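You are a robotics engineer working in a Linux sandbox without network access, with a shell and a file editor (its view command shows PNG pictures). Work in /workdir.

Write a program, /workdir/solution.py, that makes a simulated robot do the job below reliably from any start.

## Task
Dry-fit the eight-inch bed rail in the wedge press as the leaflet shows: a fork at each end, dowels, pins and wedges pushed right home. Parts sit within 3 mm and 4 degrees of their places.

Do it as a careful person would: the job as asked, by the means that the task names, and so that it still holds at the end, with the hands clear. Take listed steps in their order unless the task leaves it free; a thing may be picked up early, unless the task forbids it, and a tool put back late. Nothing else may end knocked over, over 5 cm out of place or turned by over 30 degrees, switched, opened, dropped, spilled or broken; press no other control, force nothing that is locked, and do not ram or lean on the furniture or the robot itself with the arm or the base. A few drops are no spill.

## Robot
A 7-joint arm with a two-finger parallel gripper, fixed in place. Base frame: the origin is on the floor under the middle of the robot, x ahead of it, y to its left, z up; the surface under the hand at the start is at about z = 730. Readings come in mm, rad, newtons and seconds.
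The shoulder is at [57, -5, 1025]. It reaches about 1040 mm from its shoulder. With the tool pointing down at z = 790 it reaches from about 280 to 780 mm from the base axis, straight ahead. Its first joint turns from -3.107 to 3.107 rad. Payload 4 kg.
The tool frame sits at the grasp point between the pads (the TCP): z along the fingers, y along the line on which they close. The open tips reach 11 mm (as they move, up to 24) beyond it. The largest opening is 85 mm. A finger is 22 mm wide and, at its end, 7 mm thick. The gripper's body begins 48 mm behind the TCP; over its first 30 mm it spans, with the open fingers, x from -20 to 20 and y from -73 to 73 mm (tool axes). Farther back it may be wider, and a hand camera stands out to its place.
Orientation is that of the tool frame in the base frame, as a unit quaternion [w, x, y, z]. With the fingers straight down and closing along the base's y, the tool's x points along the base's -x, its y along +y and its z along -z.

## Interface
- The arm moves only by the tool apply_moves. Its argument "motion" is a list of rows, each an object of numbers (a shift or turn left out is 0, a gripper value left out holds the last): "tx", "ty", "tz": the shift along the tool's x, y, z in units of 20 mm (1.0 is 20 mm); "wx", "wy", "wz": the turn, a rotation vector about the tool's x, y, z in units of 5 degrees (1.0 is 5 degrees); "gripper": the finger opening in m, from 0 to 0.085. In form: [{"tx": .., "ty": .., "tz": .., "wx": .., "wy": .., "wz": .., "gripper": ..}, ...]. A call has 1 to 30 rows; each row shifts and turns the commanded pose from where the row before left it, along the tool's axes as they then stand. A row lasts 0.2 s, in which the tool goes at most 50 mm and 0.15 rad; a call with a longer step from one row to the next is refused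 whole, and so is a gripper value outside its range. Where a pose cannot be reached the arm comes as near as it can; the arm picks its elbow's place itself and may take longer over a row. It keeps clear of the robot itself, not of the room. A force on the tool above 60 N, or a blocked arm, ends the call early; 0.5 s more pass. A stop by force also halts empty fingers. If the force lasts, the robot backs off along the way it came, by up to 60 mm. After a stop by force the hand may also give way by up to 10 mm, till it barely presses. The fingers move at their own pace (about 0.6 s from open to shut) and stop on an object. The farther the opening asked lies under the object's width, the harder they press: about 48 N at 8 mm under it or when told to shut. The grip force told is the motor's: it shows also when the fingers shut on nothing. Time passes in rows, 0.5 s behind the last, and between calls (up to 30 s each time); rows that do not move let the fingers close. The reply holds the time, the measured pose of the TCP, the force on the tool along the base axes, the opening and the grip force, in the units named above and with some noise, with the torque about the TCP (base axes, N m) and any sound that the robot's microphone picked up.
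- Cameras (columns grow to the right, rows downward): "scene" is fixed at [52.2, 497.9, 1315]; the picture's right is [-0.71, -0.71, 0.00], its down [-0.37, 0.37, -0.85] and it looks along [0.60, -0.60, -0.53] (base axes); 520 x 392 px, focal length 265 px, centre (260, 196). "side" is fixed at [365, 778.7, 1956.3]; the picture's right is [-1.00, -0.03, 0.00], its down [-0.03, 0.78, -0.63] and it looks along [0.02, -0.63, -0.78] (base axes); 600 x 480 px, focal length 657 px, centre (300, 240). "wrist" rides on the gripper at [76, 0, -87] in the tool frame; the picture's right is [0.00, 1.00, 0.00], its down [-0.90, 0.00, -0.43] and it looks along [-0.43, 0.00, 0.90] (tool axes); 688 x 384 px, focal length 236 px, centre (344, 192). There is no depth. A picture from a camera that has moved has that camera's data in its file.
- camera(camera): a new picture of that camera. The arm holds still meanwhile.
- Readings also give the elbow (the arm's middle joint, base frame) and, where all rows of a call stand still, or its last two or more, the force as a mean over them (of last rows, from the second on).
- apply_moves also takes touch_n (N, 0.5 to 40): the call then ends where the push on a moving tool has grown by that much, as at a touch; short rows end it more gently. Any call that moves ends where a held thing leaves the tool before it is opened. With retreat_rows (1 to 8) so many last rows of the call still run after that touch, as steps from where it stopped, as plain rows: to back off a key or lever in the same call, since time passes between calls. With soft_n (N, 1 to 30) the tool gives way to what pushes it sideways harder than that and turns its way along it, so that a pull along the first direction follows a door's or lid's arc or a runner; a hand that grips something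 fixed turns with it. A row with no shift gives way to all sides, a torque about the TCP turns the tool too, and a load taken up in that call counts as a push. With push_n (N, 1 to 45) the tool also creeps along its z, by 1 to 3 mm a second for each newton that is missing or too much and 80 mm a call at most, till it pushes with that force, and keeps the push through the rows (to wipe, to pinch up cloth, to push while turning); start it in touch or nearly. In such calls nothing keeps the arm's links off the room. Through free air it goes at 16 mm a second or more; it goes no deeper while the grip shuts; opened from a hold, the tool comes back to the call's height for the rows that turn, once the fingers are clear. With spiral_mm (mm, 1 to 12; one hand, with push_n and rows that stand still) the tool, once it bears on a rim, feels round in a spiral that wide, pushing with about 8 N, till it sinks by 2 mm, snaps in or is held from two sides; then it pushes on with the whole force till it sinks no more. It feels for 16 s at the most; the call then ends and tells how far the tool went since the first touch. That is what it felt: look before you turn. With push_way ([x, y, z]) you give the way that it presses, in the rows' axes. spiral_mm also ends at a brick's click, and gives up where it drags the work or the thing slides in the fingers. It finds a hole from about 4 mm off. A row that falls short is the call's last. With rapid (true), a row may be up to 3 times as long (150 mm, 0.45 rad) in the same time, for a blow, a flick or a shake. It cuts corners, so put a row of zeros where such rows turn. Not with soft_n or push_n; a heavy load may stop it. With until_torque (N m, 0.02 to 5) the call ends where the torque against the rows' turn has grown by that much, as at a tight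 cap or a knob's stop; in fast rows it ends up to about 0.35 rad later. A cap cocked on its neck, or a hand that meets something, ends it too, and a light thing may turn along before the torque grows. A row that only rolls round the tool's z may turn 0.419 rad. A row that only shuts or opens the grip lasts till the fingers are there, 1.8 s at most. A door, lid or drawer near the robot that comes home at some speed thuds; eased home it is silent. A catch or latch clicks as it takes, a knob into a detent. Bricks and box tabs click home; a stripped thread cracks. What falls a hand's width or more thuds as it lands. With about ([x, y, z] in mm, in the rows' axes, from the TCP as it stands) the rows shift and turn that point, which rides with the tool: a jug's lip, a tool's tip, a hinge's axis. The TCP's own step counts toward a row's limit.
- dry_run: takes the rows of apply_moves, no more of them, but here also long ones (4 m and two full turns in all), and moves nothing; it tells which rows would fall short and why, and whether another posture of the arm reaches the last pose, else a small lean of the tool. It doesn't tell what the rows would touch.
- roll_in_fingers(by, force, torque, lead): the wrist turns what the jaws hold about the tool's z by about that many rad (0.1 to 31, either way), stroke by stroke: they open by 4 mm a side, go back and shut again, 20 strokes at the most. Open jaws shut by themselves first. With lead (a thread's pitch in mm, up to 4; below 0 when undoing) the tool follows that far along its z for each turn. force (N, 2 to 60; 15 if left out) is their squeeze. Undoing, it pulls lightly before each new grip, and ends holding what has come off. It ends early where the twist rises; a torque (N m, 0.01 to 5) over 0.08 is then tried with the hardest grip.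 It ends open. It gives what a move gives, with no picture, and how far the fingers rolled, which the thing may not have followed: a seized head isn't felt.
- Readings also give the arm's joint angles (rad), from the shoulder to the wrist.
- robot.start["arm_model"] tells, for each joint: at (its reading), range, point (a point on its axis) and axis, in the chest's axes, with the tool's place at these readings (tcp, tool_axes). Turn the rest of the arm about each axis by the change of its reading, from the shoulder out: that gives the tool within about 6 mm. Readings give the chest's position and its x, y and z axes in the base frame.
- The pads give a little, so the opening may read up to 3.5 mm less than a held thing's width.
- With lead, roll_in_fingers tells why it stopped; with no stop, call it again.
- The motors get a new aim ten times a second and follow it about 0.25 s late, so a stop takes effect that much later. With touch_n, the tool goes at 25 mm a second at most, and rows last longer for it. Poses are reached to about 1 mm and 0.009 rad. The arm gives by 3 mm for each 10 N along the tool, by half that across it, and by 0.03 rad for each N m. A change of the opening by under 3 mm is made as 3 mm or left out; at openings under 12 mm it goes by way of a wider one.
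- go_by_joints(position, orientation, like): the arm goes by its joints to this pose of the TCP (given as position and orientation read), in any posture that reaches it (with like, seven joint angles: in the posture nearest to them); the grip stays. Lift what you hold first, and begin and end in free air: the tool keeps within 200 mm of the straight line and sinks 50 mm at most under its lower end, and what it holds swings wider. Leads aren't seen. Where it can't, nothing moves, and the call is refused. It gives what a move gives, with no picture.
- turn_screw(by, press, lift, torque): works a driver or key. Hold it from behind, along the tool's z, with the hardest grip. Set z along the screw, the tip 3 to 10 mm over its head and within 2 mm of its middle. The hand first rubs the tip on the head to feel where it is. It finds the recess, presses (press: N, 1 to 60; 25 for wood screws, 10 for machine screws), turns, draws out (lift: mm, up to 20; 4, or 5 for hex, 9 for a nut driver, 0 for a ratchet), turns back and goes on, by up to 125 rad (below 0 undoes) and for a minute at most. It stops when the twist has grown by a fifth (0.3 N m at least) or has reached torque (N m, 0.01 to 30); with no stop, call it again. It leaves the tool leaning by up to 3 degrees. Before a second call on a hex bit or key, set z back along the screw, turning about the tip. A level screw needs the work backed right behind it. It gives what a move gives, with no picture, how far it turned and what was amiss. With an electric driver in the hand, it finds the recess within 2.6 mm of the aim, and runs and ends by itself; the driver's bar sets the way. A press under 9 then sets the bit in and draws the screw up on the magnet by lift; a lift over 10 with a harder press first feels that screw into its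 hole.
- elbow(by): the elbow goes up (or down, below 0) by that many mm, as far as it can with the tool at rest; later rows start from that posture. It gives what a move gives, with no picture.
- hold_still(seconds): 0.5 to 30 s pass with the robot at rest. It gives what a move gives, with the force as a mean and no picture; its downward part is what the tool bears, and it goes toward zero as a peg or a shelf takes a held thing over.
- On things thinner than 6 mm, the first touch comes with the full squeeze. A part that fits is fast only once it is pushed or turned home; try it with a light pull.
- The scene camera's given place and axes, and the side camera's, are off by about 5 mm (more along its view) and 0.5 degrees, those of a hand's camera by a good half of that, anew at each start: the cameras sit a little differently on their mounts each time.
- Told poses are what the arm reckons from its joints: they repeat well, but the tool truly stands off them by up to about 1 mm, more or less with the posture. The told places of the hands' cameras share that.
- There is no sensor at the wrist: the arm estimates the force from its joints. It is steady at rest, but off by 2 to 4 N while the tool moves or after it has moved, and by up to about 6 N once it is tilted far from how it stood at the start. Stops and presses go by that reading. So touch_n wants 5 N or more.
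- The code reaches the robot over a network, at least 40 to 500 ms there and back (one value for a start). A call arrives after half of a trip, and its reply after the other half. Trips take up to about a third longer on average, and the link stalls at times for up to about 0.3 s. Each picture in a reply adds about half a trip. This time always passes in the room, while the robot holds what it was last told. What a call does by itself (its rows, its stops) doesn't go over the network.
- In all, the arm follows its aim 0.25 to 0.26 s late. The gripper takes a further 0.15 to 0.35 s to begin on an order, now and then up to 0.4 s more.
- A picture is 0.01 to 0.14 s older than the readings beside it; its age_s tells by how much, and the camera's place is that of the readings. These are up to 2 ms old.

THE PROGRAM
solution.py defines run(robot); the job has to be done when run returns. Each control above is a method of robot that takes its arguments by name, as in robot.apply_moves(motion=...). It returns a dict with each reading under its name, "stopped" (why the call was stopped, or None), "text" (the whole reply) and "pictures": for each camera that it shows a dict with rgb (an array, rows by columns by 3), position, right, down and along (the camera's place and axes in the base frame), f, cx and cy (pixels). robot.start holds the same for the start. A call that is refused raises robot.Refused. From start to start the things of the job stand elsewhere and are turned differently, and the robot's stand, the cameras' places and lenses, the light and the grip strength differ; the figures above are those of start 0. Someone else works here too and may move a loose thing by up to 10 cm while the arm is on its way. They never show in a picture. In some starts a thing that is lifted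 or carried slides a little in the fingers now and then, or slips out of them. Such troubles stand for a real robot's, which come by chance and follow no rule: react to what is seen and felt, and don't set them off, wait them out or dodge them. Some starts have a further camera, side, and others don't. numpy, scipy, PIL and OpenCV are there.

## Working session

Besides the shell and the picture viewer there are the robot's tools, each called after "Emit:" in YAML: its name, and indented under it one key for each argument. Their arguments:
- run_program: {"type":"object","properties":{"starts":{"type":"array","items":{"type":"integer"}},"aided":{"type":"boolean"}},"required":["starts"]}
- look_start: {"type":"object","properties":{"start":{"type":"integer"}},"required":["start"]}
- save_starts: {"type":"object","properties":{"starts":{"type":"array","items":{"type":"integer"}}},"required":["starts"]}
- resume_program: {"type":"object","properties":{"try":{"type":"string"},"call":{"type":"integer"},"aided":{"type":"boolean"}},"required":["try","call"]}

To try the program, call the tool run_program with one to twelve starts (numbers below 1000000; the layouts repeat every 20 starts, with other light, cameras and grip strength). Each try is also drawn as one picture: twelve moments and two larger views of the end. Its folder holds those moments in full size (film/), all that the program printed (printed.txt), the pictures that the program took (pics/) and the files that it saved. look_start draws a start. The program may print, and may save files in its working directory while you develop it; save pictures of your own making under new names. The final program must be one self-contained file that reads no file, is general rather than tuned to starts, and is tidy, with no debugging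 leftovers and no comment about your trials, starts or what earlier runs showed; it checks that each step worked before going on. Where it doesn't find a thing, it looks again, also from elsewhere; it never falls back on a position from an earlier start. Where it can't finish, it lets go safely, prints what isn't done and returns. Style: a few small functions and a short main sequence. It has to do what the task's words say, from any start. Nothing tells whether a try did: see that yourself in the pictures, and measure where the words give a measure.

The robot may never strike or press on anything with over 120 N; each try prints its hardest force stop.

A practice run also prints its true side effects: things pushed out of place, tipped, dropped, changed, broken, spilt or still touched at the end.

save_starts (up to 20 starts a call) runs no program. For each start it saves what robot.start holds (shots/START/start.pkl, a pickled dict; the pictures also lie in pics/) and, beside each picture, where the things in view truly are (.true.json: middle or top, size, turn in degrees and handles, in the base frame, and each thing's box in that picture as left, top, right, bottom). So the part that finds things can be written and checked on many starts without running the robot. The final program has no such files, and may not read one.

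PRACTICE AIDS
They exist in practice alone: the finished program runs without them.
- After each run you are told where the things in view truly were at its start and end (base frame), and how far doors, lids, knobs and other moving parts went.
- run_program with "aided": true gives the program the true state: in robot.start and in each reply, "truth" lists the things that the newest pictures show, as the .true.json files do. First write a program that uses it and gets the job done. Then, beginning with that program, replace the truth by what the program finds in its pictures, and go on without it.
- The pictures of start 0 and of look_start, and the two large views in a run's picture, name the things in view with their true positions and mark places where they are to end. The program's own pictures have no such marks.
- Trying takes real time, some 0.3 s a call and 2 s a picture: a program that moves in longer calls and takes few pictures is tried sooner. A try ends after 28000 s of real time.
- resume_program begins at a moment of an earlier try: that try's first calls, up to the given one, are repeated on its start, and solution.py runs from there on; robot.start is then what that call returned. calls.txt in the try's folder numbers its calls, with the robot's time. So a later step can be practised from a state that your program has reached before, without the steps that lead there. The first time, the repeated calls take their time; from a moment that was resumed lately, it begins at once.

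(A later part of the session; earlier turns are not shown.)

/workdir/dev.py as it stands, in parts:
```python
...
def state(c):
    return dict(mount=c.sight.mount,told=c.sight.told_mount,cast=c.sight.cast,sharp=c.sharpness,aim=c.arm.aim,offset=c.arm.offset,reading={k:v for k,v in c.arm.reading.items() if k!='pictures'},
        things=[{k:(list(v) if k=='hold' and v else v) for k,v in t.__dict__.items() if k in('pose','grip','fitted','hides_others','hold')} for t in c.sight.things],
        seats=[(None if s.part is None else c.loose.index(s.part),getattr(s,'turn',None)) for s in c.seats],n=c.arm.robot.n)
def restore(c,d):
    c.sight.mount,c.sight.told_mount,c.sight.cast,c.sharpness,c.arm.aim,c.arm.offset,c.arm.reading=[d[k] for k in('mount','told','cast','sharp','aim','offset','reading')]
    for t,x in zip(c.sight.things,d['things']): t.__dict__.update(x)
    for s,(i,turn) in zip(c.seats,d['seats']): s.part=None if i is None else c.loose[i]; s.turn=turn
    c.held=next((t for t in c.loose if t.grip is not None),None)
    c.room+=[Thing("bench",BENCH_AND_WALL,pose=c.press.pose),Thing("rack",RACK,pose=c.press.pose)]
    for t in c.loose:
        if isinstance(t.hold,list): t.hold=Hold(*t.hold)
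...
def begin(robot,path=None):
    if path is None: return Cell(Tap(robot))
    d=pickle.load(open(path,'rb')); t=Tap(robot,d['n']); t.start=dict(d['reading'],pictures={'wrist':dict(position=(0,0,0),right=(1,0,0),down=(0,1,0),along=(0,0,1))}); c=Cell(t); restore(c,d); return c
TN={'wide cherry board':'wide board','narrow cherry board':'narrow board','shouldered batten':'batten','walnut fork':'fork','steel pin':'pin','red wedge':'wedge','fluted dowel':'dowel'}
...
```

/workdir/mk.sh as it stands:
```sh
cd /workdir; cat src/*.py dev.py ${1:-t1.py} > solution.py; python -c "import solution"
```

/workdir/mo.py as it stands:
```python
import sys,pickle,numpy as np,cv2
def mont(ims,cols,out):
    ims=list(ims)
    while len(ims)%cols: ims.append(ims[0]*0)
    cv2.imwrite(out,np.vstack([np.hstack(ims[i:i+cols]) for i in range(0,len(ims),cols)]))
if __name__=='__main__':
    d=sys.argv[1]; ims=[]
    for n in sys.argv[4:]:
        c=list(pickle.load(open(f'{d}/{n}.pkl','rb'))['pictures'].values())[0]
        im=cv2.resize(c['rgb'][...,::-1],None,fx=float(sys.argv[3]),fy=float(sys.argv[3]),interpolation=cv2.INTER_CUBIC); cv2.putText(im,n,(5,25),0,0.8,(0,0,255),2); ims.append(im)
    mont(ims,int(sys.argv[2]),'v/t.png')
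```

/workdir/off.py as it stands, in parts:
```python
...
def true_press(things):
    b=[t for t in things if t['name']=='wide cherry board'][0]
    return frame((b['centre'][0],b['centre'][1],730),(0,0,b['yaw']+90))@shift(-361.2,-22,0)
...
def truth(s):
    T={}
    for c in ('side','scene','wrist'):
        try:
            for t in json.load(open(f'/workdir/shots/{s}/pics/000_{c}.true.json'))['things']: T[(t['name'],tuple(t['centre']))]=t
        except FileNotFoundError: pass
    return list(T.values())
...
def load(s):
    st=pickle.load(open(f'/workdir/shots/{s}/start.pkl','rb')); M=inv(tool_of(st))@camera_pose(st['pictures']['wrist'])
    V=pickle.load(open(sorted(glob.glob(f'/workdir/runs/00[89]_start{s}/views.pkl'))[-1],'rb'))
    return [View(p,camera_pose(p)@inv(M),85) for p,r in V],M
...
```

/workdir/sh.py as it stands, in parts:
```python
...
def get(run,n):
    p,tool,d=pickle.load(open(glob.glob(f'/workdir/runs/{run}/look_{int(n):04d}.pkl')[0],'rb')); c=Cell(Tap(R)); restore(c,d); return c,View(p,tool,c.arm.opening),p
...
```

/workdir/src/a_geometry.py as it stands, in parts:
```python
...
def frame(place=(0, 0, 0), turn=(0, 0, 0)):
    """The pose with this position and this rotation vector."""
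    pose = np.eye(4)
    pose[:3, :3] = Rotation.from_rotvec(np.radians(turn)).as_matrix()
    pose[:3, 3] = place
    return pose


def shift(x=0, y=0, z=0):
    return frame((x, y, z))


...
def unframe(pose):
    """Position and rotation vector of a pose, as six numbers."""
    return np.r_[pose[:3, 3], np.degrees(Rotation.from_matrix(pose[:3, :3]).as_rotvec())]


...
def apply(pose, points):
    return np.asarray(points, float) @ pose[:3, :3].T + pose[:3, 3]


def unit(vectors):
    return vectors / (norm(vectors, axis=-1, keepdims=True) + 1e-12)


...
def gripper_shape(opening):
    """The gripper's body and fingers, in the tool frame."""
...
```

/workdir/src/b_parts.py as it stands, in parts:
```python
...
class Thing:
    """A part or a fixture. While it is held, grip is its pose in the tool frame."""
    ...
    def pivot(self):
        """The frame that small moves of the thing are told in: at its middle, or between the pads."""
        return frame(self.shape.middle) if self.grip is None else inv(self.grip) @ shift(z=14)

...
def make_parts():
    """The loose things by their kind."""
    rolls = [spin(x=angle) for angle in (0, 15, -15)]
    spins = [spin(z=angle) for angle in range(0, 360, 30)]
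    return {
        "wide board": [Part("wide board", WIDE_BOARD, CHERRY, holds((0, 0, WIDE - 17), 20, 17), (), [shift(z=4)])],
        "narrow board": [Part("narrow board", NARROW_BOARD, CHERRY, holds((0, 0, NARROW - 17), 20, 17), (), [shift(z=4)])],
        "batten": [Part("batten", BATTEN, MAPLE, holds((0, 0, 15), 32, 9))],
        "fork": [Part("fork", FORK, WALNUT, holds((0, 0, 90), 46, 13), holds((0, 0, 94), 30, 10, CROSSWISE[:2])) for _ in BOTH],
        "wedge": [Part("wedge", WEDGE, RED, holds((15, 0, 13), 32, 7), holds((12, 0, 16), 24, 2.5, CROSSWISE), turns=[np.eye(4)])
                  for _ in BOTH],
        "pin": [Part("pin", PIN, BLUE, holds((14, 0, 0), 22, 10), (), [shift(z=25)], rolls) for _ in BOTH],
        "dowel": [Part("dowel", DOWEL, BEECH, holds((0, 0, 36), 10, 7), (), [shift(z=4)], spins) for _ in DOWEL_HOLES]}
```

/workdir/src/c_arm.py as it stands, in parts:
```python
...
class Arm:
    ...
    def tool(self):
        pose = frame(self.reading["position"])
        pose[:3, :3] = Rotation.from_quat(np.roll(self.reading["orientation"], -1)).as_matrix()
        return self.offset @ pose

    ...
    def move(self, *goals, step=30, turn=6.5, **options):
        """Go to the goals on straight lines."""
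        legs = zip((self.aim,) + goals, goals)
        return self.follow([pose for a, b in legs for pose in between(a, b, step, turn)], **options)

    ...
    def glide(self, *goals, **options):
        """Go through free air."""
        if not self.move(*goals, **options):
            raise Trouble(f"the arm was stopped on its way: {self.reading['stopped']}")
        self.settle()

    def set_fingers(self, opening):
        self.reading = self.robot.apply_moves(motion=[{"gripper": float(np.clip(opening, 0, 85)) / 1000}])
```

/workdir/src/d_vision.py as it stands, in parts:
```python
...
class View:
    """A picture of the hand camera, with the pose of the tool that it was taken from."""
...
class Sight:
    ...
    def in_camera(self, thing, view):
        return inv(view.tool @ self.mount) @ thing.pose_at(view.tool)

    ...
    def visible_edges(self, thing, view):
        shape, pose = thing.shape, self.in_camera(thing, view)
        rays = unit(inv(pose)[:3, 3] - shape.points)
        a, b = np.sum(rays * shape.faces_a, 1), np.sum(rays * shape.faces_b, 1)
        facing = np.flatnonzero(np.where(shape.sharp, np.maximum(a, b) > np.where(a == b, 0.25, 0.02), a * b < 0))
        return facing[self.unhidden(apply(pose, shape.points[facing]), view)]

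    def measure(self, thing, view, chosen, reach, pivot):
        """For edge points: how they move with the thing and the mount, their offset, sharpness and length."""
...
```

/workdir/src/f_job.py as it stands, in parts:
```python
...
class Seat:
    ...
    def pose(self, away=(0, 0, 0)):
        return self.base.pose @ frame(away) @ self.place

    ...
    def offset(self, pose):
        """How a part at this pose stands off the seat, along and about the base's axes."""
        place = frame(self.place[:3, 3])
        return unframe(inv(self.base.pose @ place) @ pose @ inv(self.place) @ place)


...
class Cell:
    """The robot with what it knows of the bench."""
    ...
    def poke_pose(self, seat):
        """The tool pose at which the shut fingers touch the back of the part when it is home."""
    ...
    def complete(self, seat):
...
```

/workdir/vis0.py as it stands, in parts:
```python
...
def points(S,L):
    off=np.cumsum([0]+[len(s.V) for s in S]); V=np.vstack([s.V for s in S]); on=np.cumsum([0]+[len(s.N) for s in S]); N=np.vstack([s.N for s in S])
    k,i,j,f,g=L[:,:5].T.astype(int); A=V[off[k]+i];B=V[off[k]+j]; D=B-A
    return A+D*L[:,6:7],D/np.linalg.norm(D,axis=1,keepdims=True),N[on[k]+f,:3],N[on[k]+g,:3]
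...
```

```bash
cd /workdir; for s in 21 37 34 26; do echo START $s; grep -E "true held" runs/020_start$s/printed.txt | awk '{printf "%s ", $0} END {print ""}' | sed -e 's/true held//g; s/tilt/t/g; s/  */ /g; s/narrow board/N/g; s/wide board/W/g; s/dowel/D/g' | cut -c1-1500; done
```

```text
START 21
 34 W [1.19 0.64 2.13] t 0 37 W [ 0.39 -0.02 1.35] t 0 39 W [ 0.5 -0.07 1.38] t 0 41 W [ 0.62 -0.04 1.79] t 0 58 D [ 0.12 -0.62 1.46] t 1 61 D [-0.54 0.68 2.07] t 0 63 D [-0.55 0.25 2.09] t 0 94 D [-0.17 -0.56 1.92] t 1 97 D [ 0.04 -0.57 2.52] t 1 99 D [ 0.83 -0.26 2.2 ] t 1 131 D [0.98 0.11 1.68] t 0 134 D [-0.53 0.21 2.23] t 0 136 D [-0.75 0.45 1.93] t 0 171 D [ 0.8 -0.71 1.14] t 1 174 D [ 0.97 -0.68 2.1 ] t 1 176 D [ 0.88 -0.51 2.04] t 1 209 D [ 0.73 -0.47 1.07] t 1 212 D [0.65 0. 1.72] t 1 214 D [ 0.14 -0.21 1.85] t 1 247 D [-0.01 0.26 1.86] t 0 250 D [-0.47 0.44 1.97] t 0 252 D [-0.56 0.75 2.18] t 0 287 N [0.31 0.22 3.1 ] t 0 290 N [ 1.72 -0.11 0.12] t 1 292 N [1.55 0.13 0.16] t 1 294 N [ 1.88 -0.55 0.42] t 1 298 N [ 2.25 -0.32 0.25] t 1 302 N [1.95 0.01 1.01] t 0 306 N [ 1.83 -0.19 0.97] t 0 310 N [ 1.58 -0.38 1.07] t 1 314 N [ 1.14 -0.5 0.89] t 0 318 N [ 1.46 -0.74 0.68] t 0 323 N [ 1.16 -0.35 0.29] t 0 325 N [ 1.33 -0.45 0.28] t 0 327 N [ 1.06 -0.79 0.86] t 0 331 N [ 1.54 -0.69 1.09] t 0 335 N [ 1.57 -0.28 0.47] t 0 339 N [ 0.95 -0.71 1.12] t 0 343 N [ 1.68 -0.09 0.62] t 0 347 N [ 1.75 -0.53 0.62] t 0 351 N [ 1.01 -0.18 0.43] t 0 356 N [ 1.15 -0.9 1.07] t 0 358 N [1.42 0.11 0.99] t 0 360 N [ 1.48 -0.93 0.9 ] t 0 364 N [ 1.75 -0.45 1.42] t 0 368 N [ 1.28 -0.44 0.44] t 0 372 N [ 0.99 -0.32 1. ] t 0 376 N [ 1.71 -0.28 1.52] t 0 380 N [ 0.84 -0.05 0.96] t 0 384 N [ 1.57 -0.62 0.53] t 0 389 N [ 1.49 -0.72 1.33] t 0 391 N [ 1.31 -0.04 1.37] t 0 393 N [ 1.51 -0.85 0.5 ] t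 0 
START 37
 34 W [0.06 0.26 1.12] t 0 37 W [-1.01 -0.11 1.74] t 0 39 W [-0.91 -0.52 1.79] t 0 41 W [ 0. -0.23 1.86] t 0 57 D [1.28 0.06 0.95] t 0 60 D [1.27 0.11 1.84] t 1 62 D [0.94 0.26 1.36] t 1 95 D [-1.02 0.2 2.9 ] t 1 98 D [ 0.07 -0.1 2.11] t 1 100 D [-0.49 0.13 2.86] t 1 132 D [ 0.91 -0.38 1.69] t 1 135 D [0.41 0.69 2.08] t 1 137 D [0.6 0.93 1.7 ] t 1 173 D [ 0.57 -0.81 1.71] t 1 176 D [-0.03 -0.05 1.31] t 1 178 D [-0.43 -0.15 1.06] t 1 214 D [ 0.17 -0.46 1.73] t 0 217 D [-0.29 -0.2 1.93] t 0 219 D [-0.89 0.08 2.12] t 0 248 D [-0.13 -0.18 2.46] t 1 251 D [-0.57 -0.7 1.32] t 1 253 D [-0.61 -0.11 1.93] t 1 287 N [ 0.3 0.53 -0.21] t 0 290 N [ 0.42 0.96 -0.05] t 0 292 N [-0.06 -0.52 0.77] t 0 294 N [ 0.22 -0.42 0.6 ] t 0 298 N [ 0.38 -0.63 0.12] t 0 302 N [ 0.36 -0.27 0.07] t 0 306 N [ 0.72 -0.19 0.12] t 0 310 N [ 0.15 -0.66 0.28] t 0 314 N [ 0.85 -0.62 0.88] t 0 318 N [-0.02 -0.17 0.1 ] t 0 323 N [0.09 0.47 1.04] t 0 325 N [ 0.3 -0.44 0.49] t 0 327 N [ 0.69 -0.45 0.34] t 0 331 N [ 1.04 -0.36 0.24] t 0 335 N [ 0.06 -0.34 0.38] t 0 339 N [0.55 0.03 0.14] t 0 343 N [ 0.97 -0.32 0.59] t 0 347 N [ 0.42 -0.55 0.85] t 0 351 N [ 0.39 -0.97 0.04] t 0 356 N [0.79 0.26 0.23] t 0 358 N [ 0.14 -0.04 0.69] t 0 360 N [ 0.41 -0.58 0.59] t 1 364 N [ 0.61 -0.44 0.42] t 0 368 N [ 0.58 -0.14 0.91] t 0 372 N [ 0.06 -0.31 0.65] t 0 376 N [ 0.24 -0.94 0.65] t 0 380 N [ 0.02 -0.29 0.78] t 0 384 N [ 0.01 -0.62 0.78] t 0 389 N [0.21 0.53 0.51] t 0 391 N [0.63 0.02 0.66] t 0 393 N [-0.03 -0.46 0.32] t 0 397 N
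START 34
 34 W [ 0.16 -1.59 -2.8 ] t 0 37 W [-0.17 -1.52 -2.01] t 0 39 W [-0.32 -1.24 -2.45] t 1 41 W [-0.11 -1.34 -2.11] t 0 58 D [-1.14 -1.45 -0.08] t 0 61 D [-1.07 1.16 0.19] t 0 63 D [ 0.28 1.51 -1.25] t 1 90 D [-1.6 -1.13 0.06] t 1 93 D [-2.56 -0.45 -0.29] t 0 95 D [-2.36 -0.6 -0.65] t 0 125 D [-0.83 -0.85 -1.12] t 0 128 D [ 0.32 1.1 -0.44] t 0 130 D [-0.03 1.14 -0.68] t 0 161 D [-0.49 -1.66 -0.39] t 1 164 D [-1.55 -1.21 -1.2 ] t 0 166 D [-1.26 -0.27 -0.82] t 0 195 D [ 0.18 -1.08 -0.17] t 0 198 D [-1.61 -0.61 -0.96] t 0 200 D [-1.8 -1.2 -0.93] t 0 232 D [-0.15 -1.42 -0.63] t 1 235 D [-1.92 -1.13 -1.08] t 1 237 D [-1.85 -0.29 -1.03] t 1 265 N [ 1.08 -0.56 -3.66] t 1 268 N [-0.67 0.01 -3.26] t 0 270 N [-0.62 -0.99 -3.32] t 0 272 N [-0.4 -0.2 -2.69] t 0 276 N [-0.38 -1.05 -3.2 ] t 0 280 N [ 0.12 -0.43 -3.36] t 0 284 N [ 0.35 -0.52 -3.75] t 0 288 N [ 0.03 -1.29 -3.15] t 0 292 N [-0.17 -1.03 -2.88] t 0 296 N [-0.77 -0.99 -3.45] t 0 301 N [ 0.08 -0.56 -3.65] t 0 303 N [-0.28 -1.13 -3.11] t 0 305 N [-0.48 -0.86 -3.31] t 0 309 N [-0.27 -1.12 -3. ] t 0 313 N [-0.71 -0.7 -3.74] t 0 317 N [ 0.1 -1.13 -2.98] t 0 321 N [ 0.32 -0.45 -3.16] t 0 325 N [-0.32 -0.99 -3.63] t 0 329 N [-0.17 -1. -3.33] t 0 334 N [-0.21 -0.8 -3.92] t 0 336 N [ 0.27 -0.77 -3.69] t 0 338 N [-0.66 -0.39 -3.84] t 0 342 N [-0.16 -0.91 -3.86] t 0 346 N [-0.15 -0.51 -3.57] t 0 350 N [-0.99 -0.42 -3.12] t 0 354 N [-0.46 -0.79 -3.41] t 0 358 N [-0.55 -1.3 -3.67] t 0 362 N [-0.56 -0.41 -3.55] t 0 367 N [-0.69 -0.72 -3.28] t 0 
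START 26
 34 W [-0.3 -1.03 -1.36] t 0 37 W [ 1.02 -0.45 -0.94] t 0 39 W [ 1.66 0.62 -0.96] t 0 41 W [ 1.46 0.16 -1.05] t 0 58 D [-0.14 -1.07 0.26] t 1 61 D [0.81 0.46 0.16] t 0 63 D [ 0.72 -0.52 -0.17] t 0 91 D [-2.06 0.15 0.04] t 0 94 D [-2.22 -0.19 0.51] t 0 96 D [-1.4 0.13 0.22] t 0 125 D [ 0.69 -0.85 -0.38] t 0 128 D [ 1.79 -0.25 -0.33] t 0 130 D [ 1.3 -0.41 0.33] t 0 158 D [-0.97 -1.22 -0.29] t 0 161 D [-1.37 -0.07 -0.03] t 0 163 D [-1.32 -0.58 -0.1 ] t 0 192 D [-0.09 -0.88 -0.56] t 0 195 D [ 0.81 0.48 -0.15] t 0 197 D [ 1.29 -0.27 0.18] t 0 230 D [-0.77 -0.39 0.17] t 0 233 D [ 1.1 -0.32 0.19] t 0 235 D [ 0.62 -0.26 -0.05] t 1 264 N [-0.67 -0.16 18.42] t 0 267 N [ 1.36 -0.02 -0.56] t 1 269 N [ 1.43 1.16 -0.45] t 1 271 N [ 2.01 0.23 -1.01] t 1 275 N [ 2.19 0.19 -1.35] t 1 279 N [ 1.12 0.89 -1.29] t 1 283 N [ 1.14 0.87 -0.62] t 0 287 N [ 1.66 0.48 -1.63] t 0 291 N [ 2.11 0.16 -1.21] t 0 295 N [ 1.68 0.39 -0.59] t 0 300 N [ 1.08 0.46 -1.34] t 0 302 N [ 1.26 0. -1.44] t 0 304 N [ 1.28 0.5 -0.91] t 0 308 N [ 0.99 0.64 -1.1 ] t 0 312 N [ 1.69 0.38 -1.02] t 0 316 N [ 1.47 0.71 -1.72] t 0 320 N [ 1.15 0.28 -1.59] t 0 324 N [ 1.41 0.41 -1.28] t 0 328 N [ 0.98 0.42 -1.43] t 0 333 N [ 1.55 0.48 -2.11] t 0 335 N [ 1.61 0.76 -1.52] t 0 337 N [ 1.33 0.78 -1.28] t 0 341 N [ 1.41 0.82 -1.31] t 0 345 N [ 1.73 -0.04 -1.59] t 0 349 N [ 0.91 0.57 -1.23] t 0 353 N [ 1.56 0.71 -2.11] t 0 357 N [ 1.41 0.47 -1.31] t 0 361 N [ 1.98 0.24 -1.86] t 0 366 N [ 1.08 0.5 -1.95] t 0 368 N [ 1.61 0.15 -1.61] t 0 
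```

```bash
cd /workdir; cat > o16.py <<'E'
from sh import *
for s in (21,37,34,26):
    d=pickle.load(open(f'runs/020_start{s}/state_0.pkl','rb'))
    print(s,'press',unframe(d['things'][0]['pose']),'mount',unframe(inv(d['told'])@d['mount']),'in tool',(d['mount']-d['told'])[:3,3],'sharp',round(d['sharp'],2), 'f',pickle.load(open(f'runs/020_start{s}/look_0002.pkl','rb'))[0]['f'])
E
python o16.py; for s in 34 26; do echo START $s; grep -E "^  (press|in |seated|TROUBLE|hold|find|SLID)|^==" runs/020_start$s/printed.txt | head -75 | cut -c1-42 | awk '/press/{printf "%s/%s ", $4,$6; next}{print "\n" $0}' | grep -v '^$'; done
```

```text
21 press [ 355.15 -304.15  731.15    0.1    -0.02   45.07] mount [-0.91  3.74  4.33 -0.35 -0.   -0.18] in tool [-5.24 -0.91  2.3 ] sharp 0.89 f 235.7
37 press [ 354.63 -517.63  731.45   -0.01    0.04   44.93] mount [0.61 0.87 0.67 0.01 0.29 0.17] in tool [-1.08  0.61  0.23] sharp 0.84 f 235.7
34 press [415.91 -16.28 727.8   -0.03   0.11  89.91] mount [ 1.36 -2.27 -4.36  0.03 -0.   -0.11] in tool [ 3.92  1.37 -2.95] sharp 0.82 f 235.7
26 press [516.87  33.67 729.13  -0.02  -0.05  89.84] mount [ 4.41  3.14  1.89  0.25  0.23 -0.15] in tool [-3.66  4.41  0.35] sharp 0.88 f 235.7
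START 34
== 0 call 22 t=42.7 cpu=27
  hold wide board 1.3 [-0.09 -0.05 -0.09] 
  in wide board (0, 0) [-0.08 -0.4   0.34 
  seated 46 wide board 0.96 872 [-0.34  0.
== 1 call 46 t=113.4 cpu=29
  hold dowel 22.6 [-60.2  -19.94  -0.09] 2
  SLID
  in dowel (0, 0) [-0.27 -0.33  7.06  0.07
16.2/26.7 15.8/32.5 15.7/36.7 15.6/41.9 15.5/48.1 
  seated 78 dowel 0.64 73 [ 3.24 -0.33 14.
== 2 call 78 t=167.5 cpu=33
  hold dowel 23.2 [-90.2  -19.91  -0.05] 2
  in dowel (0, 0) [-1.38 -0.11 13.48 -0.04
16.8/14.5 16.5/19.3 16.4/24.9 16.0/30.3 15.8/36.0 15.7/42.2 15.5/45.9 15.7/51.6 
  seated 113 dowel 0.63 71 [-1.59  0.34 14
== 3 call 113 t=225.7 cpu=37
  hold dowel 6.7 [-90.19   0.09  -0.05] 24
  in dowel (0, 0) [ 0.28 -0.48  8.14  0.34
8.8/9.8 8.4/13.4 7.5/19.2 7.0/23.3 2.2/19.6 2.1/26.1 2.1/32.4 2.0/38.2 1.9/44.7 
  seated 149 dowel 0.71 50 [-0.39 -0.25  0
== 4 call 149 t=281.9 cpu=38
  hold dowel 6.4 [-60.19   0.06  -0.09] 24
  SLID
  in dowel (0, 0) [-0.39 -0.86  7.86 -0.07
8.6/10.1 8.0/15.9 7.1/19.7 1.8/15.6 1.6/21.3 1.2/27.0 1.1/31.1 
  seated 183 dowel 0.75 50 [ 0.41  0.03  0
== 5 call 183 t=335.1 cpu=40
  hold dowel 6.3 [-60.19   0.06  -0.09] 24
  in dowel (0, 0) [-0.03 -0.15 13.2   0.01
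11.9/3.9 10.0/5.8 9.1/10.6 8.6/14.7 7.7/20.6 7.4/25.5 1.8/19.8 1.5/25.5 1.2/31.3 1.1/37.7 
  seated 220 dowel 1.0 51 [ 0.2   0.06  0.
== 6 call 220 t=390.2 cpu=42
  hold dowel 6.3 [-60.19   0.06  -0.09] 24
  in dowel (0, 0) [-0.15 -0.55  7.51  0.09
7.9/6.2 7.7/12.1 3.4/9.7 2.0/11.8 1.6/18.3 1.5/24.6 
  seated 253 dowel 0.97 50 [ 0.33 -0.19  0
START 26
== 0 call 22 t=35.1 cpu=26
  hold wide board 1.3 [-0.17  0.05  0.02] 
  in wide board (0, 0) [ 0.08 -0.43  0.73 
  seated 46 wide board 0.94 860 [-0.28  0.
== 1 call 46 t=99.3 cpu=28
  hold dowel 22.6 [-30.22 -19.97   0.04] 2
  in dowel (0, 0) [ 0.18 -0.27  6.35 -0.12
15.2/21.1 15.0/27.1 15.1/30.3 15.0/36.4 14.5/41.5 14.4/47.2 
  seated 79 dowel 0.7 54 [-1.32  0.22 13.4
== 2 call 79 t=149.3 cpu=32
  hold dowel 23.7 [-120.22  -20.04    0.03
  in dowel (0, 0) [-0.01 -0.8   7.86  0.1 
15.9/18.2 15.9/23.6 15.8/26.1 15.4/31.0 15.3/36.5 15.2/40.9 15.0/46.2 
  seated 113 dowel 0.51 36 [-0.01 -0.28 13
== 3 call 113 t=201.7 cpu=36
  hold dowel 6.5 [-30.23   0.03   0.04] 24
  in dowel (0, 0) [ 0.25 -0.34  7.19  0.01
7.4/6.7 7.1/11.4 6.4/16.0 0.9/12.7 1.0/19.1 0.9/24.7 
  seated 146 dowel 0.85 49 [-0.1  -0.11 -0
== 4 call 146 t=247.3 cpu=37
  hold dowel 6.6 [-60.23   0.     0.05] 24
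  in dowel (0, 0) [-0.29 -0.29  8.04  0.01
8.3/8.7 8.1/13.4 8.1/18.1 7.4/23.2 6.9/26.4 6.7/32.1 1.4/0.2 
  seated 180 dowel 0.91 45 [ 0.42 -0.51  0
== 5 call 180 t=294.4 cpu=39
  hold dowel 6.4 [-60.23   0.     0.05] 24
  SLID
  in dowel (0, 0) [ 0.58 -1.67 16.06 -0.24
15.5/10.8 15.1/12.8 14.2/17.9 7.6/9.6 7.4/15.4 7.4/21.7 7.3/24.1 7.2/31.2 6.5/34.9 6.4/40.0 1.5/0.8 
  seated 218 dowel 0.77 44 [-0.09 -0.33  0
== 6 call 218 t=345.1 cpu=41
  hold dowel 6.7 [-90.23  -0.02   0.04] 24
  SLID
  in dowel (0, 0) [ 0.36 -0.31  7.5  -0.23
8.0/10.4 7.4/15.1 6.6/19.1 0.9/13.0 0.7/18.8 0.5/22.7 0.7/29.2 
  seated 252 dowel 0.75 49 [-0.03  0.23 -0
== 7 call 252 t=394.9 cpu=42
```

```bash
cd /workdir; python sh.py 020_start21 2 2 200,100,490,340 250 252 252r 276; ls runs/020_start21/film runs/020_start21 | head -30
```

```text
runs/020_start21:
calls.txt
film
film.png
look_0002.pkl
look_0004.pkl
look_0006.pkl
look_0008.pkl
look_0010.pkl
look_0012.pkl
look_0014.pkl
look_0016.pkl
look_0018.pkl
look_0020.pkl
look_0022.pkl
look_0026.pkl
look_0028.pkl
look_0031.pkl
look_0034.pkl
look_0037.pkl
look_0039.pkl
look_0041.pkl
look_0046.pkl
look_0050.pkl
look_0052.pkl
look_0055.pkl
look_0058.pkl
look_0061.pkl
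look_0063.pkl
look_0082.pkl
```

View /workdir/v/t.png

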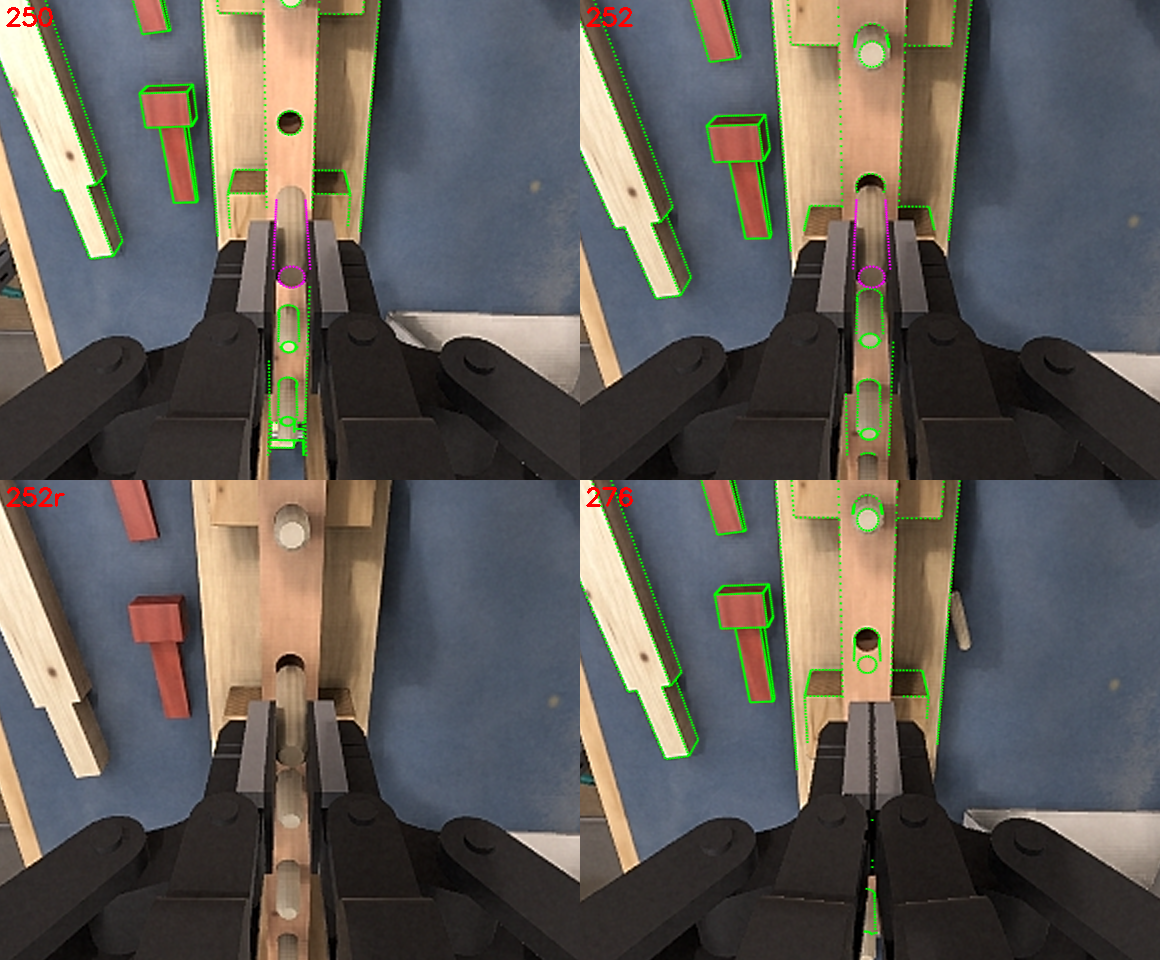

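```bash
cd /workdir; cat > o17.py <<'E'
from sh import *
import off
def fit(c,views,free):
    si=c.sight; th=c.press
    for it in range(5):
        R_=[]
        for v in views:
            ch=si.visible_edges(th,v)
            if not len(ch): continue
            r=si.measure(th,v,ch,2 if it<2 else 1.5,th.pivot)
            pts=apply(si.in_camera(th,v),th.shape.points[ch]); px=v.pixels(pts)
            al=(v.pixels(pts+0.1*th.shape.tangents[ch]@si.in_camera(th,v)[:3,:3].T)-px); n=unit(al)[:,::-1]*(-1,1)
            d=px-v.centre; rad=np.sum(n*d,1); r2=np.sum(d*d,1)/v.focal**2
            R_.append(np.c_[r[:,:12],rad/100,rad*r2/100,n,r[:,12:]])
        R_=np.vstack(R_); A=R_[:,:16]; o,s,l=R_[:,16:].T
        st=np.diag(np.array([10,10,5,.2,.2,5,5,5,5,1,1,1]+free)**-2.0); ch=np.zeros(16)
        for sc in (2,1,.5,.3):
            m=(o-A@ch)/(1.5*sc); W=A.T*s*l/(1+m*m)**2/5; ch=np.linalg.solve(W@A+st,W@o)
        res=o-A@ch
        th.pose=th.pose@th.pivot@frame(ch[:3],ch[3:6])@inv(th.pivot); si.mount=si.mount@frame(ch[6:9],ch[9:12])
        for v in views: v.focal*=1+ch[12]/100; v.centre=v.centre+ch[14:16]; v.k=getattr(v,'k',0)+ch[13]/100
    w=np.minimum(2*s,1)*l
    return round((w*(np.abs(res)<0.3)).sum()/l.sum(),3)
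def pixels(self,points):
    u=points[...,:2]/np.maximum(points[...,2:],1); return u*(1+getattr(self,'k',0)*np.minimum(np.sum(u*u,-1,keepdims=True),4))*self.focal+self.centre
View.pixels=pixels
for s,lay in ((21,1),(37,17),(34,14),(26,6)):
  for free in ([1e-4]*4,[3,1e-4,1e-4,1e-4],[3,3,1e-4,1e-4],[3,3,3,3]):
    c=get(f'020_start{s}',26)[0]; restore(c,pickle.load(open(f'runs/020_start{s}/state_0.pkl','rb')))
    views=[get(f'020_start{s}',n)[1] for n in range(2,23,2)]
    for v in views: v.hand=Thing('hand',gripper_shape(85),pose=v.tool)
    q=fit(c,views,free); P=off.true_press(off.truth(lay))
    print(s,q,'press err',unframe(inv(P)@c.press.pose),'mount',(c.sight.mount-c.sight.told_mount)[:3,3],'f %.2f%%'%(views[0].focal/2.357-100),'k %.4f'%views[0].k,views[0].centre)
E
timeout 550 python o17.py
```

```text
21 0.63 press err [ 1.24  1.38 -1.96  0.11 -0.12  0.06] mount [-4.98 -0.93  5.42] f 0.00% k 0.0000 [343.5 191.5]
21 0.635 press err [ 1.25  1.44 -1.79  0.13 -0.12  0.06] mount [-4.86 -0.93  4.95] f 0.17% k 0.0000 [343.5 191.5]
21 0.639 press err [ 1.21  1.46 -1.55  0.13 -0.09  0.06] mount [-4.53 -0.9   3.85] f 0.34% k 0.0029 [343.5 191.5]
21 0.649 press err [ 1.1   1.43 -1.82  0.12 -0.08  0.07] mount [-4.46 -0.91  4.1 ] f 0.34% k 0.0039 [343.69 190.73]
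37 0.62 press err [-0.29  0.68 -0.51  0.01  0.01 -0.07] mount [-1.13  0.48  2.22] f -0.00% k -0.0000 [343.5 191.5]
37 0.624 press err [-0.29  0.63 -0.62 -0.01  0.01 -0.07] mount [-1.25  0.44  2.53] f -0.10% k -0.0000 [343.5 191.5]
37 0.624 press err [-0.32  0.63 -0.65 -0.01  0.01 -0.07] mount [-1.4  0.4  2.9] f -0.15% k -0.0010 [343.5 191.5]
37 0.629 press err [-0.34  0.63 -0.71 -0.01  0.02 -0.07] mount [-1.45  0.39  2.94] f -0.16% k -0.0013 [343.62 191.72]
34 0.614 press err [-1.11  1.09 -1.59  0.05  0.13 -0.08] mount [ 4.    1.41 -3.64] f 0.00% k 0.0000 [343.5 191.5]
34 0.612 press err [-1.15  1.12 -1.47  0.06  0.14 -0.08] mount [ 4.12  1.4  -4.  ] f 0.11% k 0.0000 [343.5 191.5]
34 0.616 press err [-1.15  1.13 -1.39  0.06  0.15 -0.08] mount [ 4.39  1.41 -4.64] f 0.19% k 0.0028 [343.5 191.5]
34 0.616 press err [-1.15  1.13 -1.41  0.06  0.15 -0.08] mount [ 4.4   1.41 -4.61] f 0.19% k 0.0029 [343.51 191.42]
26 0.658 press err [-1.1   0.09 -0.44 -0.06 -0.02 -0.16] mount [-3.77  4.49 -0.09] f 0.00% k -0.0000 [343.5 191.5]
26 0.656 press err [-1.1   0.09 -0.41 -0.06 -0.02 -0.16] mount [-3.75  4.49 -0.17] f 0.02% k 0.0000 [343.5 191.5]
26 0.655 press err [-1.11  0.09 -0.39 -0.06 -0.02 -0.16] mount [-3.7   4.5  -0.34] f 0.05% k 0.0005 [343.5 191.5]
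26 0.656 press err [-1.1   0.1  -0.34 -0.06 -0.02 -0.16] mount [-3.67  4.5  -0.38] f 0.06% k 0.0007 [343.49 191.24]
```

```bash
cd /workdir; python - <<'E'
s=open('dev.py').read()
s=s.replace("d=pickle.load(open(path,'rb')); t=Tap","d=pickle.load(open(path,'rb')); d=d[2] if isinstance(d,tuple) else d; t=Tap")
s=s.replace("(None if s.part is None else c.loose.index(s.part),getattr(s,'turn',None))","(None if s.part is None else c.loose.index(s.part),None)").replace("; s.turn=turn","")
open('dev.py','w').write(s)
E
cat > t2.py <<'E'
MODE=[0]
def press_home(self, seat):
    arm, part = self.arm, seat.part
    poke, way = self.poke_pose(seat), seat.base.pose[:3, :3] @ seat.way
    left = -seat.offset(part.pose)[:3] @ seat.way
    before = frame(-(left + 6) * way) @ poke
    arm.glide(shift(z=max(0, arm.aim[2, 3] - before[2, 3])) @ before)
    arm.set_fingers(0)
    arm.glide(before)
    rest=arm.force; aim=frame((4-left)*way)@poke; side=np.eye(3)-np.outer(way,way); R=poke[:3,:3].T
    for i in range(20):
        moved=arm.move(aim,step=5); load=arm.force-rest; d=unframe(inv(poke)@arm.tool)
        print('  press',MODE[0],'aim',unframe(inv(poke)@aim),'at',d,'F',R@load,'T',R@np.array(arm.reading['wrist_torque']))
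        if not moved or -load@way>50 or d[2]>-0.5 and -load@way>10: break
        aim=aim.copy(); aim[:3,3]+=3*way
        if MODE[0]>0:
            aim[:3,:3]=poke[:3,:3]@arm.tool[:3,:3].T@aim[:3,:3]
        if MODE[0] in(1,2): aim[:3,3]+=side@(poke-arm.tool)[:3,3]
        if MODE[0] in(2,3): aim[:3,3]+=0.25*side@load
    arm.move(frame(-8 * way) @ poke)
    arm.glide(shift(z=30) @ arm.aim)
    part.pose = seat.pose()
Cell.press_home=press_home
def run(robot):
    c=begin(robot,'/workdir/runs/020_start37/state_3.pkl')
    for m,s in zip((3,2,1,0),c.seats[3:7]):
        MODE[0]=m; c.complete(s)
    for i in range(12): print('.'*100)
E
sh mk.sh t2.py
```

```text
(no output)
```

Emit:
resume_program:
  try: "020_start37"
  call: 120

```text
start 37: the program ran to its end; ended at 428 s after 159 calls; force stops 2, the hardest at 60 N; side effects: none; picture: runs/021_start37/film.png
truly, at the start (base frame, mm): wide cherry board middle [595.0, -247.0, 805.0], turned -45.0 degrees; narrow cherry board middle [544.0, -298.0, 773.0], turned -45.0 degrees; shouldered batten middle [242.0, -391.0, 741.0], turned -131.0 degrees; walnut fork middle [-8.0, -782.0, 782.0], turned -126.0 degrees; steel pin middle [143.0, -699.0, 755.0], turned -135.0 degrees; red wedge middle [372.0, -366.0, 740.0], turned 46.0 degrees; walnut fork middle [97.0, -808.0, 782.0], turned -125.0 degrees; steel pin middle [105.0, -736.0, 755.0], turned -135.0 degrees; red wedge middle [236.0, -494.0, 740.0], turned -138.0 degrees; fluted dowel middle [37.0, -597.0, 756.0], turned -135.0 degrees; fluted dowel middle [6.0, -628.0, 756.0], turned -135.0 degrees; fluted dowel middle [-25.0, -659.0, 756.0], turned -135.0 degrees; fluted dowel middle [68.0, -628.0, 756.0], turned -135.0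 degrees; fluted dowel middle [37.0, -659.0, 756.0], turned -135.0 degrees; fluted dowel middle [6.0, -690.0, 756.0], turned -135.0 degrees
truly, at the end (base frame, mm): wide cherry board middle [355.0, -517.0, 815.0], turned -135.0 degrees; narrow cherry board middle [544.0, -298.0, 773.0], turned -45.0 degrees; shouldered batten middle [242.0, -391.0, 741.0], turned -131.0 degrees; walnut fork middle [-8.0, -782.0, 782.0], turned -126.0 degrees; steel pin middle [143.0, -699.0, 755.0], turned -135.0 degrees; red wedge middle [372.0, -366.0, 740.0], turned 46.0 degrees; walnut fork middle [97.0, -808.0, 782.0], turned -125.0 degrees; steel pin middle [105.0, -736.0, 755.0], turned -135.0 degrees; red wedge middle [236.0, -494.0, 740.0], turned -138.0 degrees; fluted dowel middle [270.0, -602.0, 888.0], turned -14.0 degrees; fluted dowel middle [304.0, -568.0, 881.0], turned -16.0 degrees; fluted dowel middle [338.0, -534.0, 881.0], turned -165.0 degrees; fluted dowel middle [440.0, -432.0, 888.0], turned -105.0 degrees; fluted dowel middle [406.0, -466.0, 881.0], turned -165.0 degrees; fluted dowel middle [372.0, -500.0, 888.0], turned -165.0 degrees
]
  press 0 aim [-0.01  0.05 13.87  0.   -0.    0.  ] at [ 0.42 -1.61 -6.18  1.06  0.44  0.09] F [  1.42   5.09 -28.3 ] T [ 0.2  -0.06 -0.08]
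  press 0 aim [-0.01  0.06 16.87  0.   -0.    0.  ] at [ 0.49 -1.96 -5.88  1.21  0.38 -0.02] F [  0.57   5.37 -32.3 ] T [ 0.18 -0.11 -0.09]
  press 0 aim [-0.01  0.07 19.87  0.   -0.    0.  ] at [ 0.42 -2.32 -3.98  1.27  0.53  0.24] F [ -0.28   4.38 -32.7 ] T [ 0.11  0.17 -0.02]
  press 0 aim [-0.01  0.08 22.87  0.   -0.    0.  ] at [ 0.42 -2.46 -3.88  1.46  0.36  0.09] F [ -1.05   5.45 -37.2 ] T [ 0.09  0.16 -0.05]
  press 0 aim [-0.01  0.09 25.87  0.   -0.    0.  ] at [ 0.56 -2.6  -3.78  1.63  0.55  0.09] F [ -1.33   7.14 -41.5 ] T [ 0.04  0.14 -0.04]
  press 0 aim [-0.01  0.09 28.87  0.   -0.    0.  ] at [ 0.7  -2.6  -3.68  1.63  0.55  0.09] F [ -1.47   8.13 -44.4 ] T [ 0.03  0.13 -0.07]
  press 0 aim [-0.01  0.1  31.87  0.   -0.    0.  ] at [ 0.77 -2.67 -3.58  1.84  0.64 -0.02] F [ -1.82   9.62 -48.2 ] T [ 0.02  0.11 -0.07]
  press 0 aim [-0.02  0.11 34.87  0.   -0.    0.  ] at [ 0.77 -2.67 -3.48  1.78  0.49  0.09] F [ -2.24  11.32 -52.9 ] T [-0.04  0.09 -0.05]
        miss [-0.51  0.23  0.36  0.04  0.13  0.14]
        reg [-0.08 -0.16 -0.14  0.   -0.   -0.  ]
  seated 279 dowel 0.61 49 [-2.54  0.43 -0.06 -0.   -0.02  0.  ]
....................................................................................................
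....................................................................................................
....................................................................................................
....................................................................................................
....................................................................................................
....................................................................................................
....................................................................................................
....................................................................................................
....................................................................................................
....................................................................................................
....................................................................................................
....................................................................................................
```

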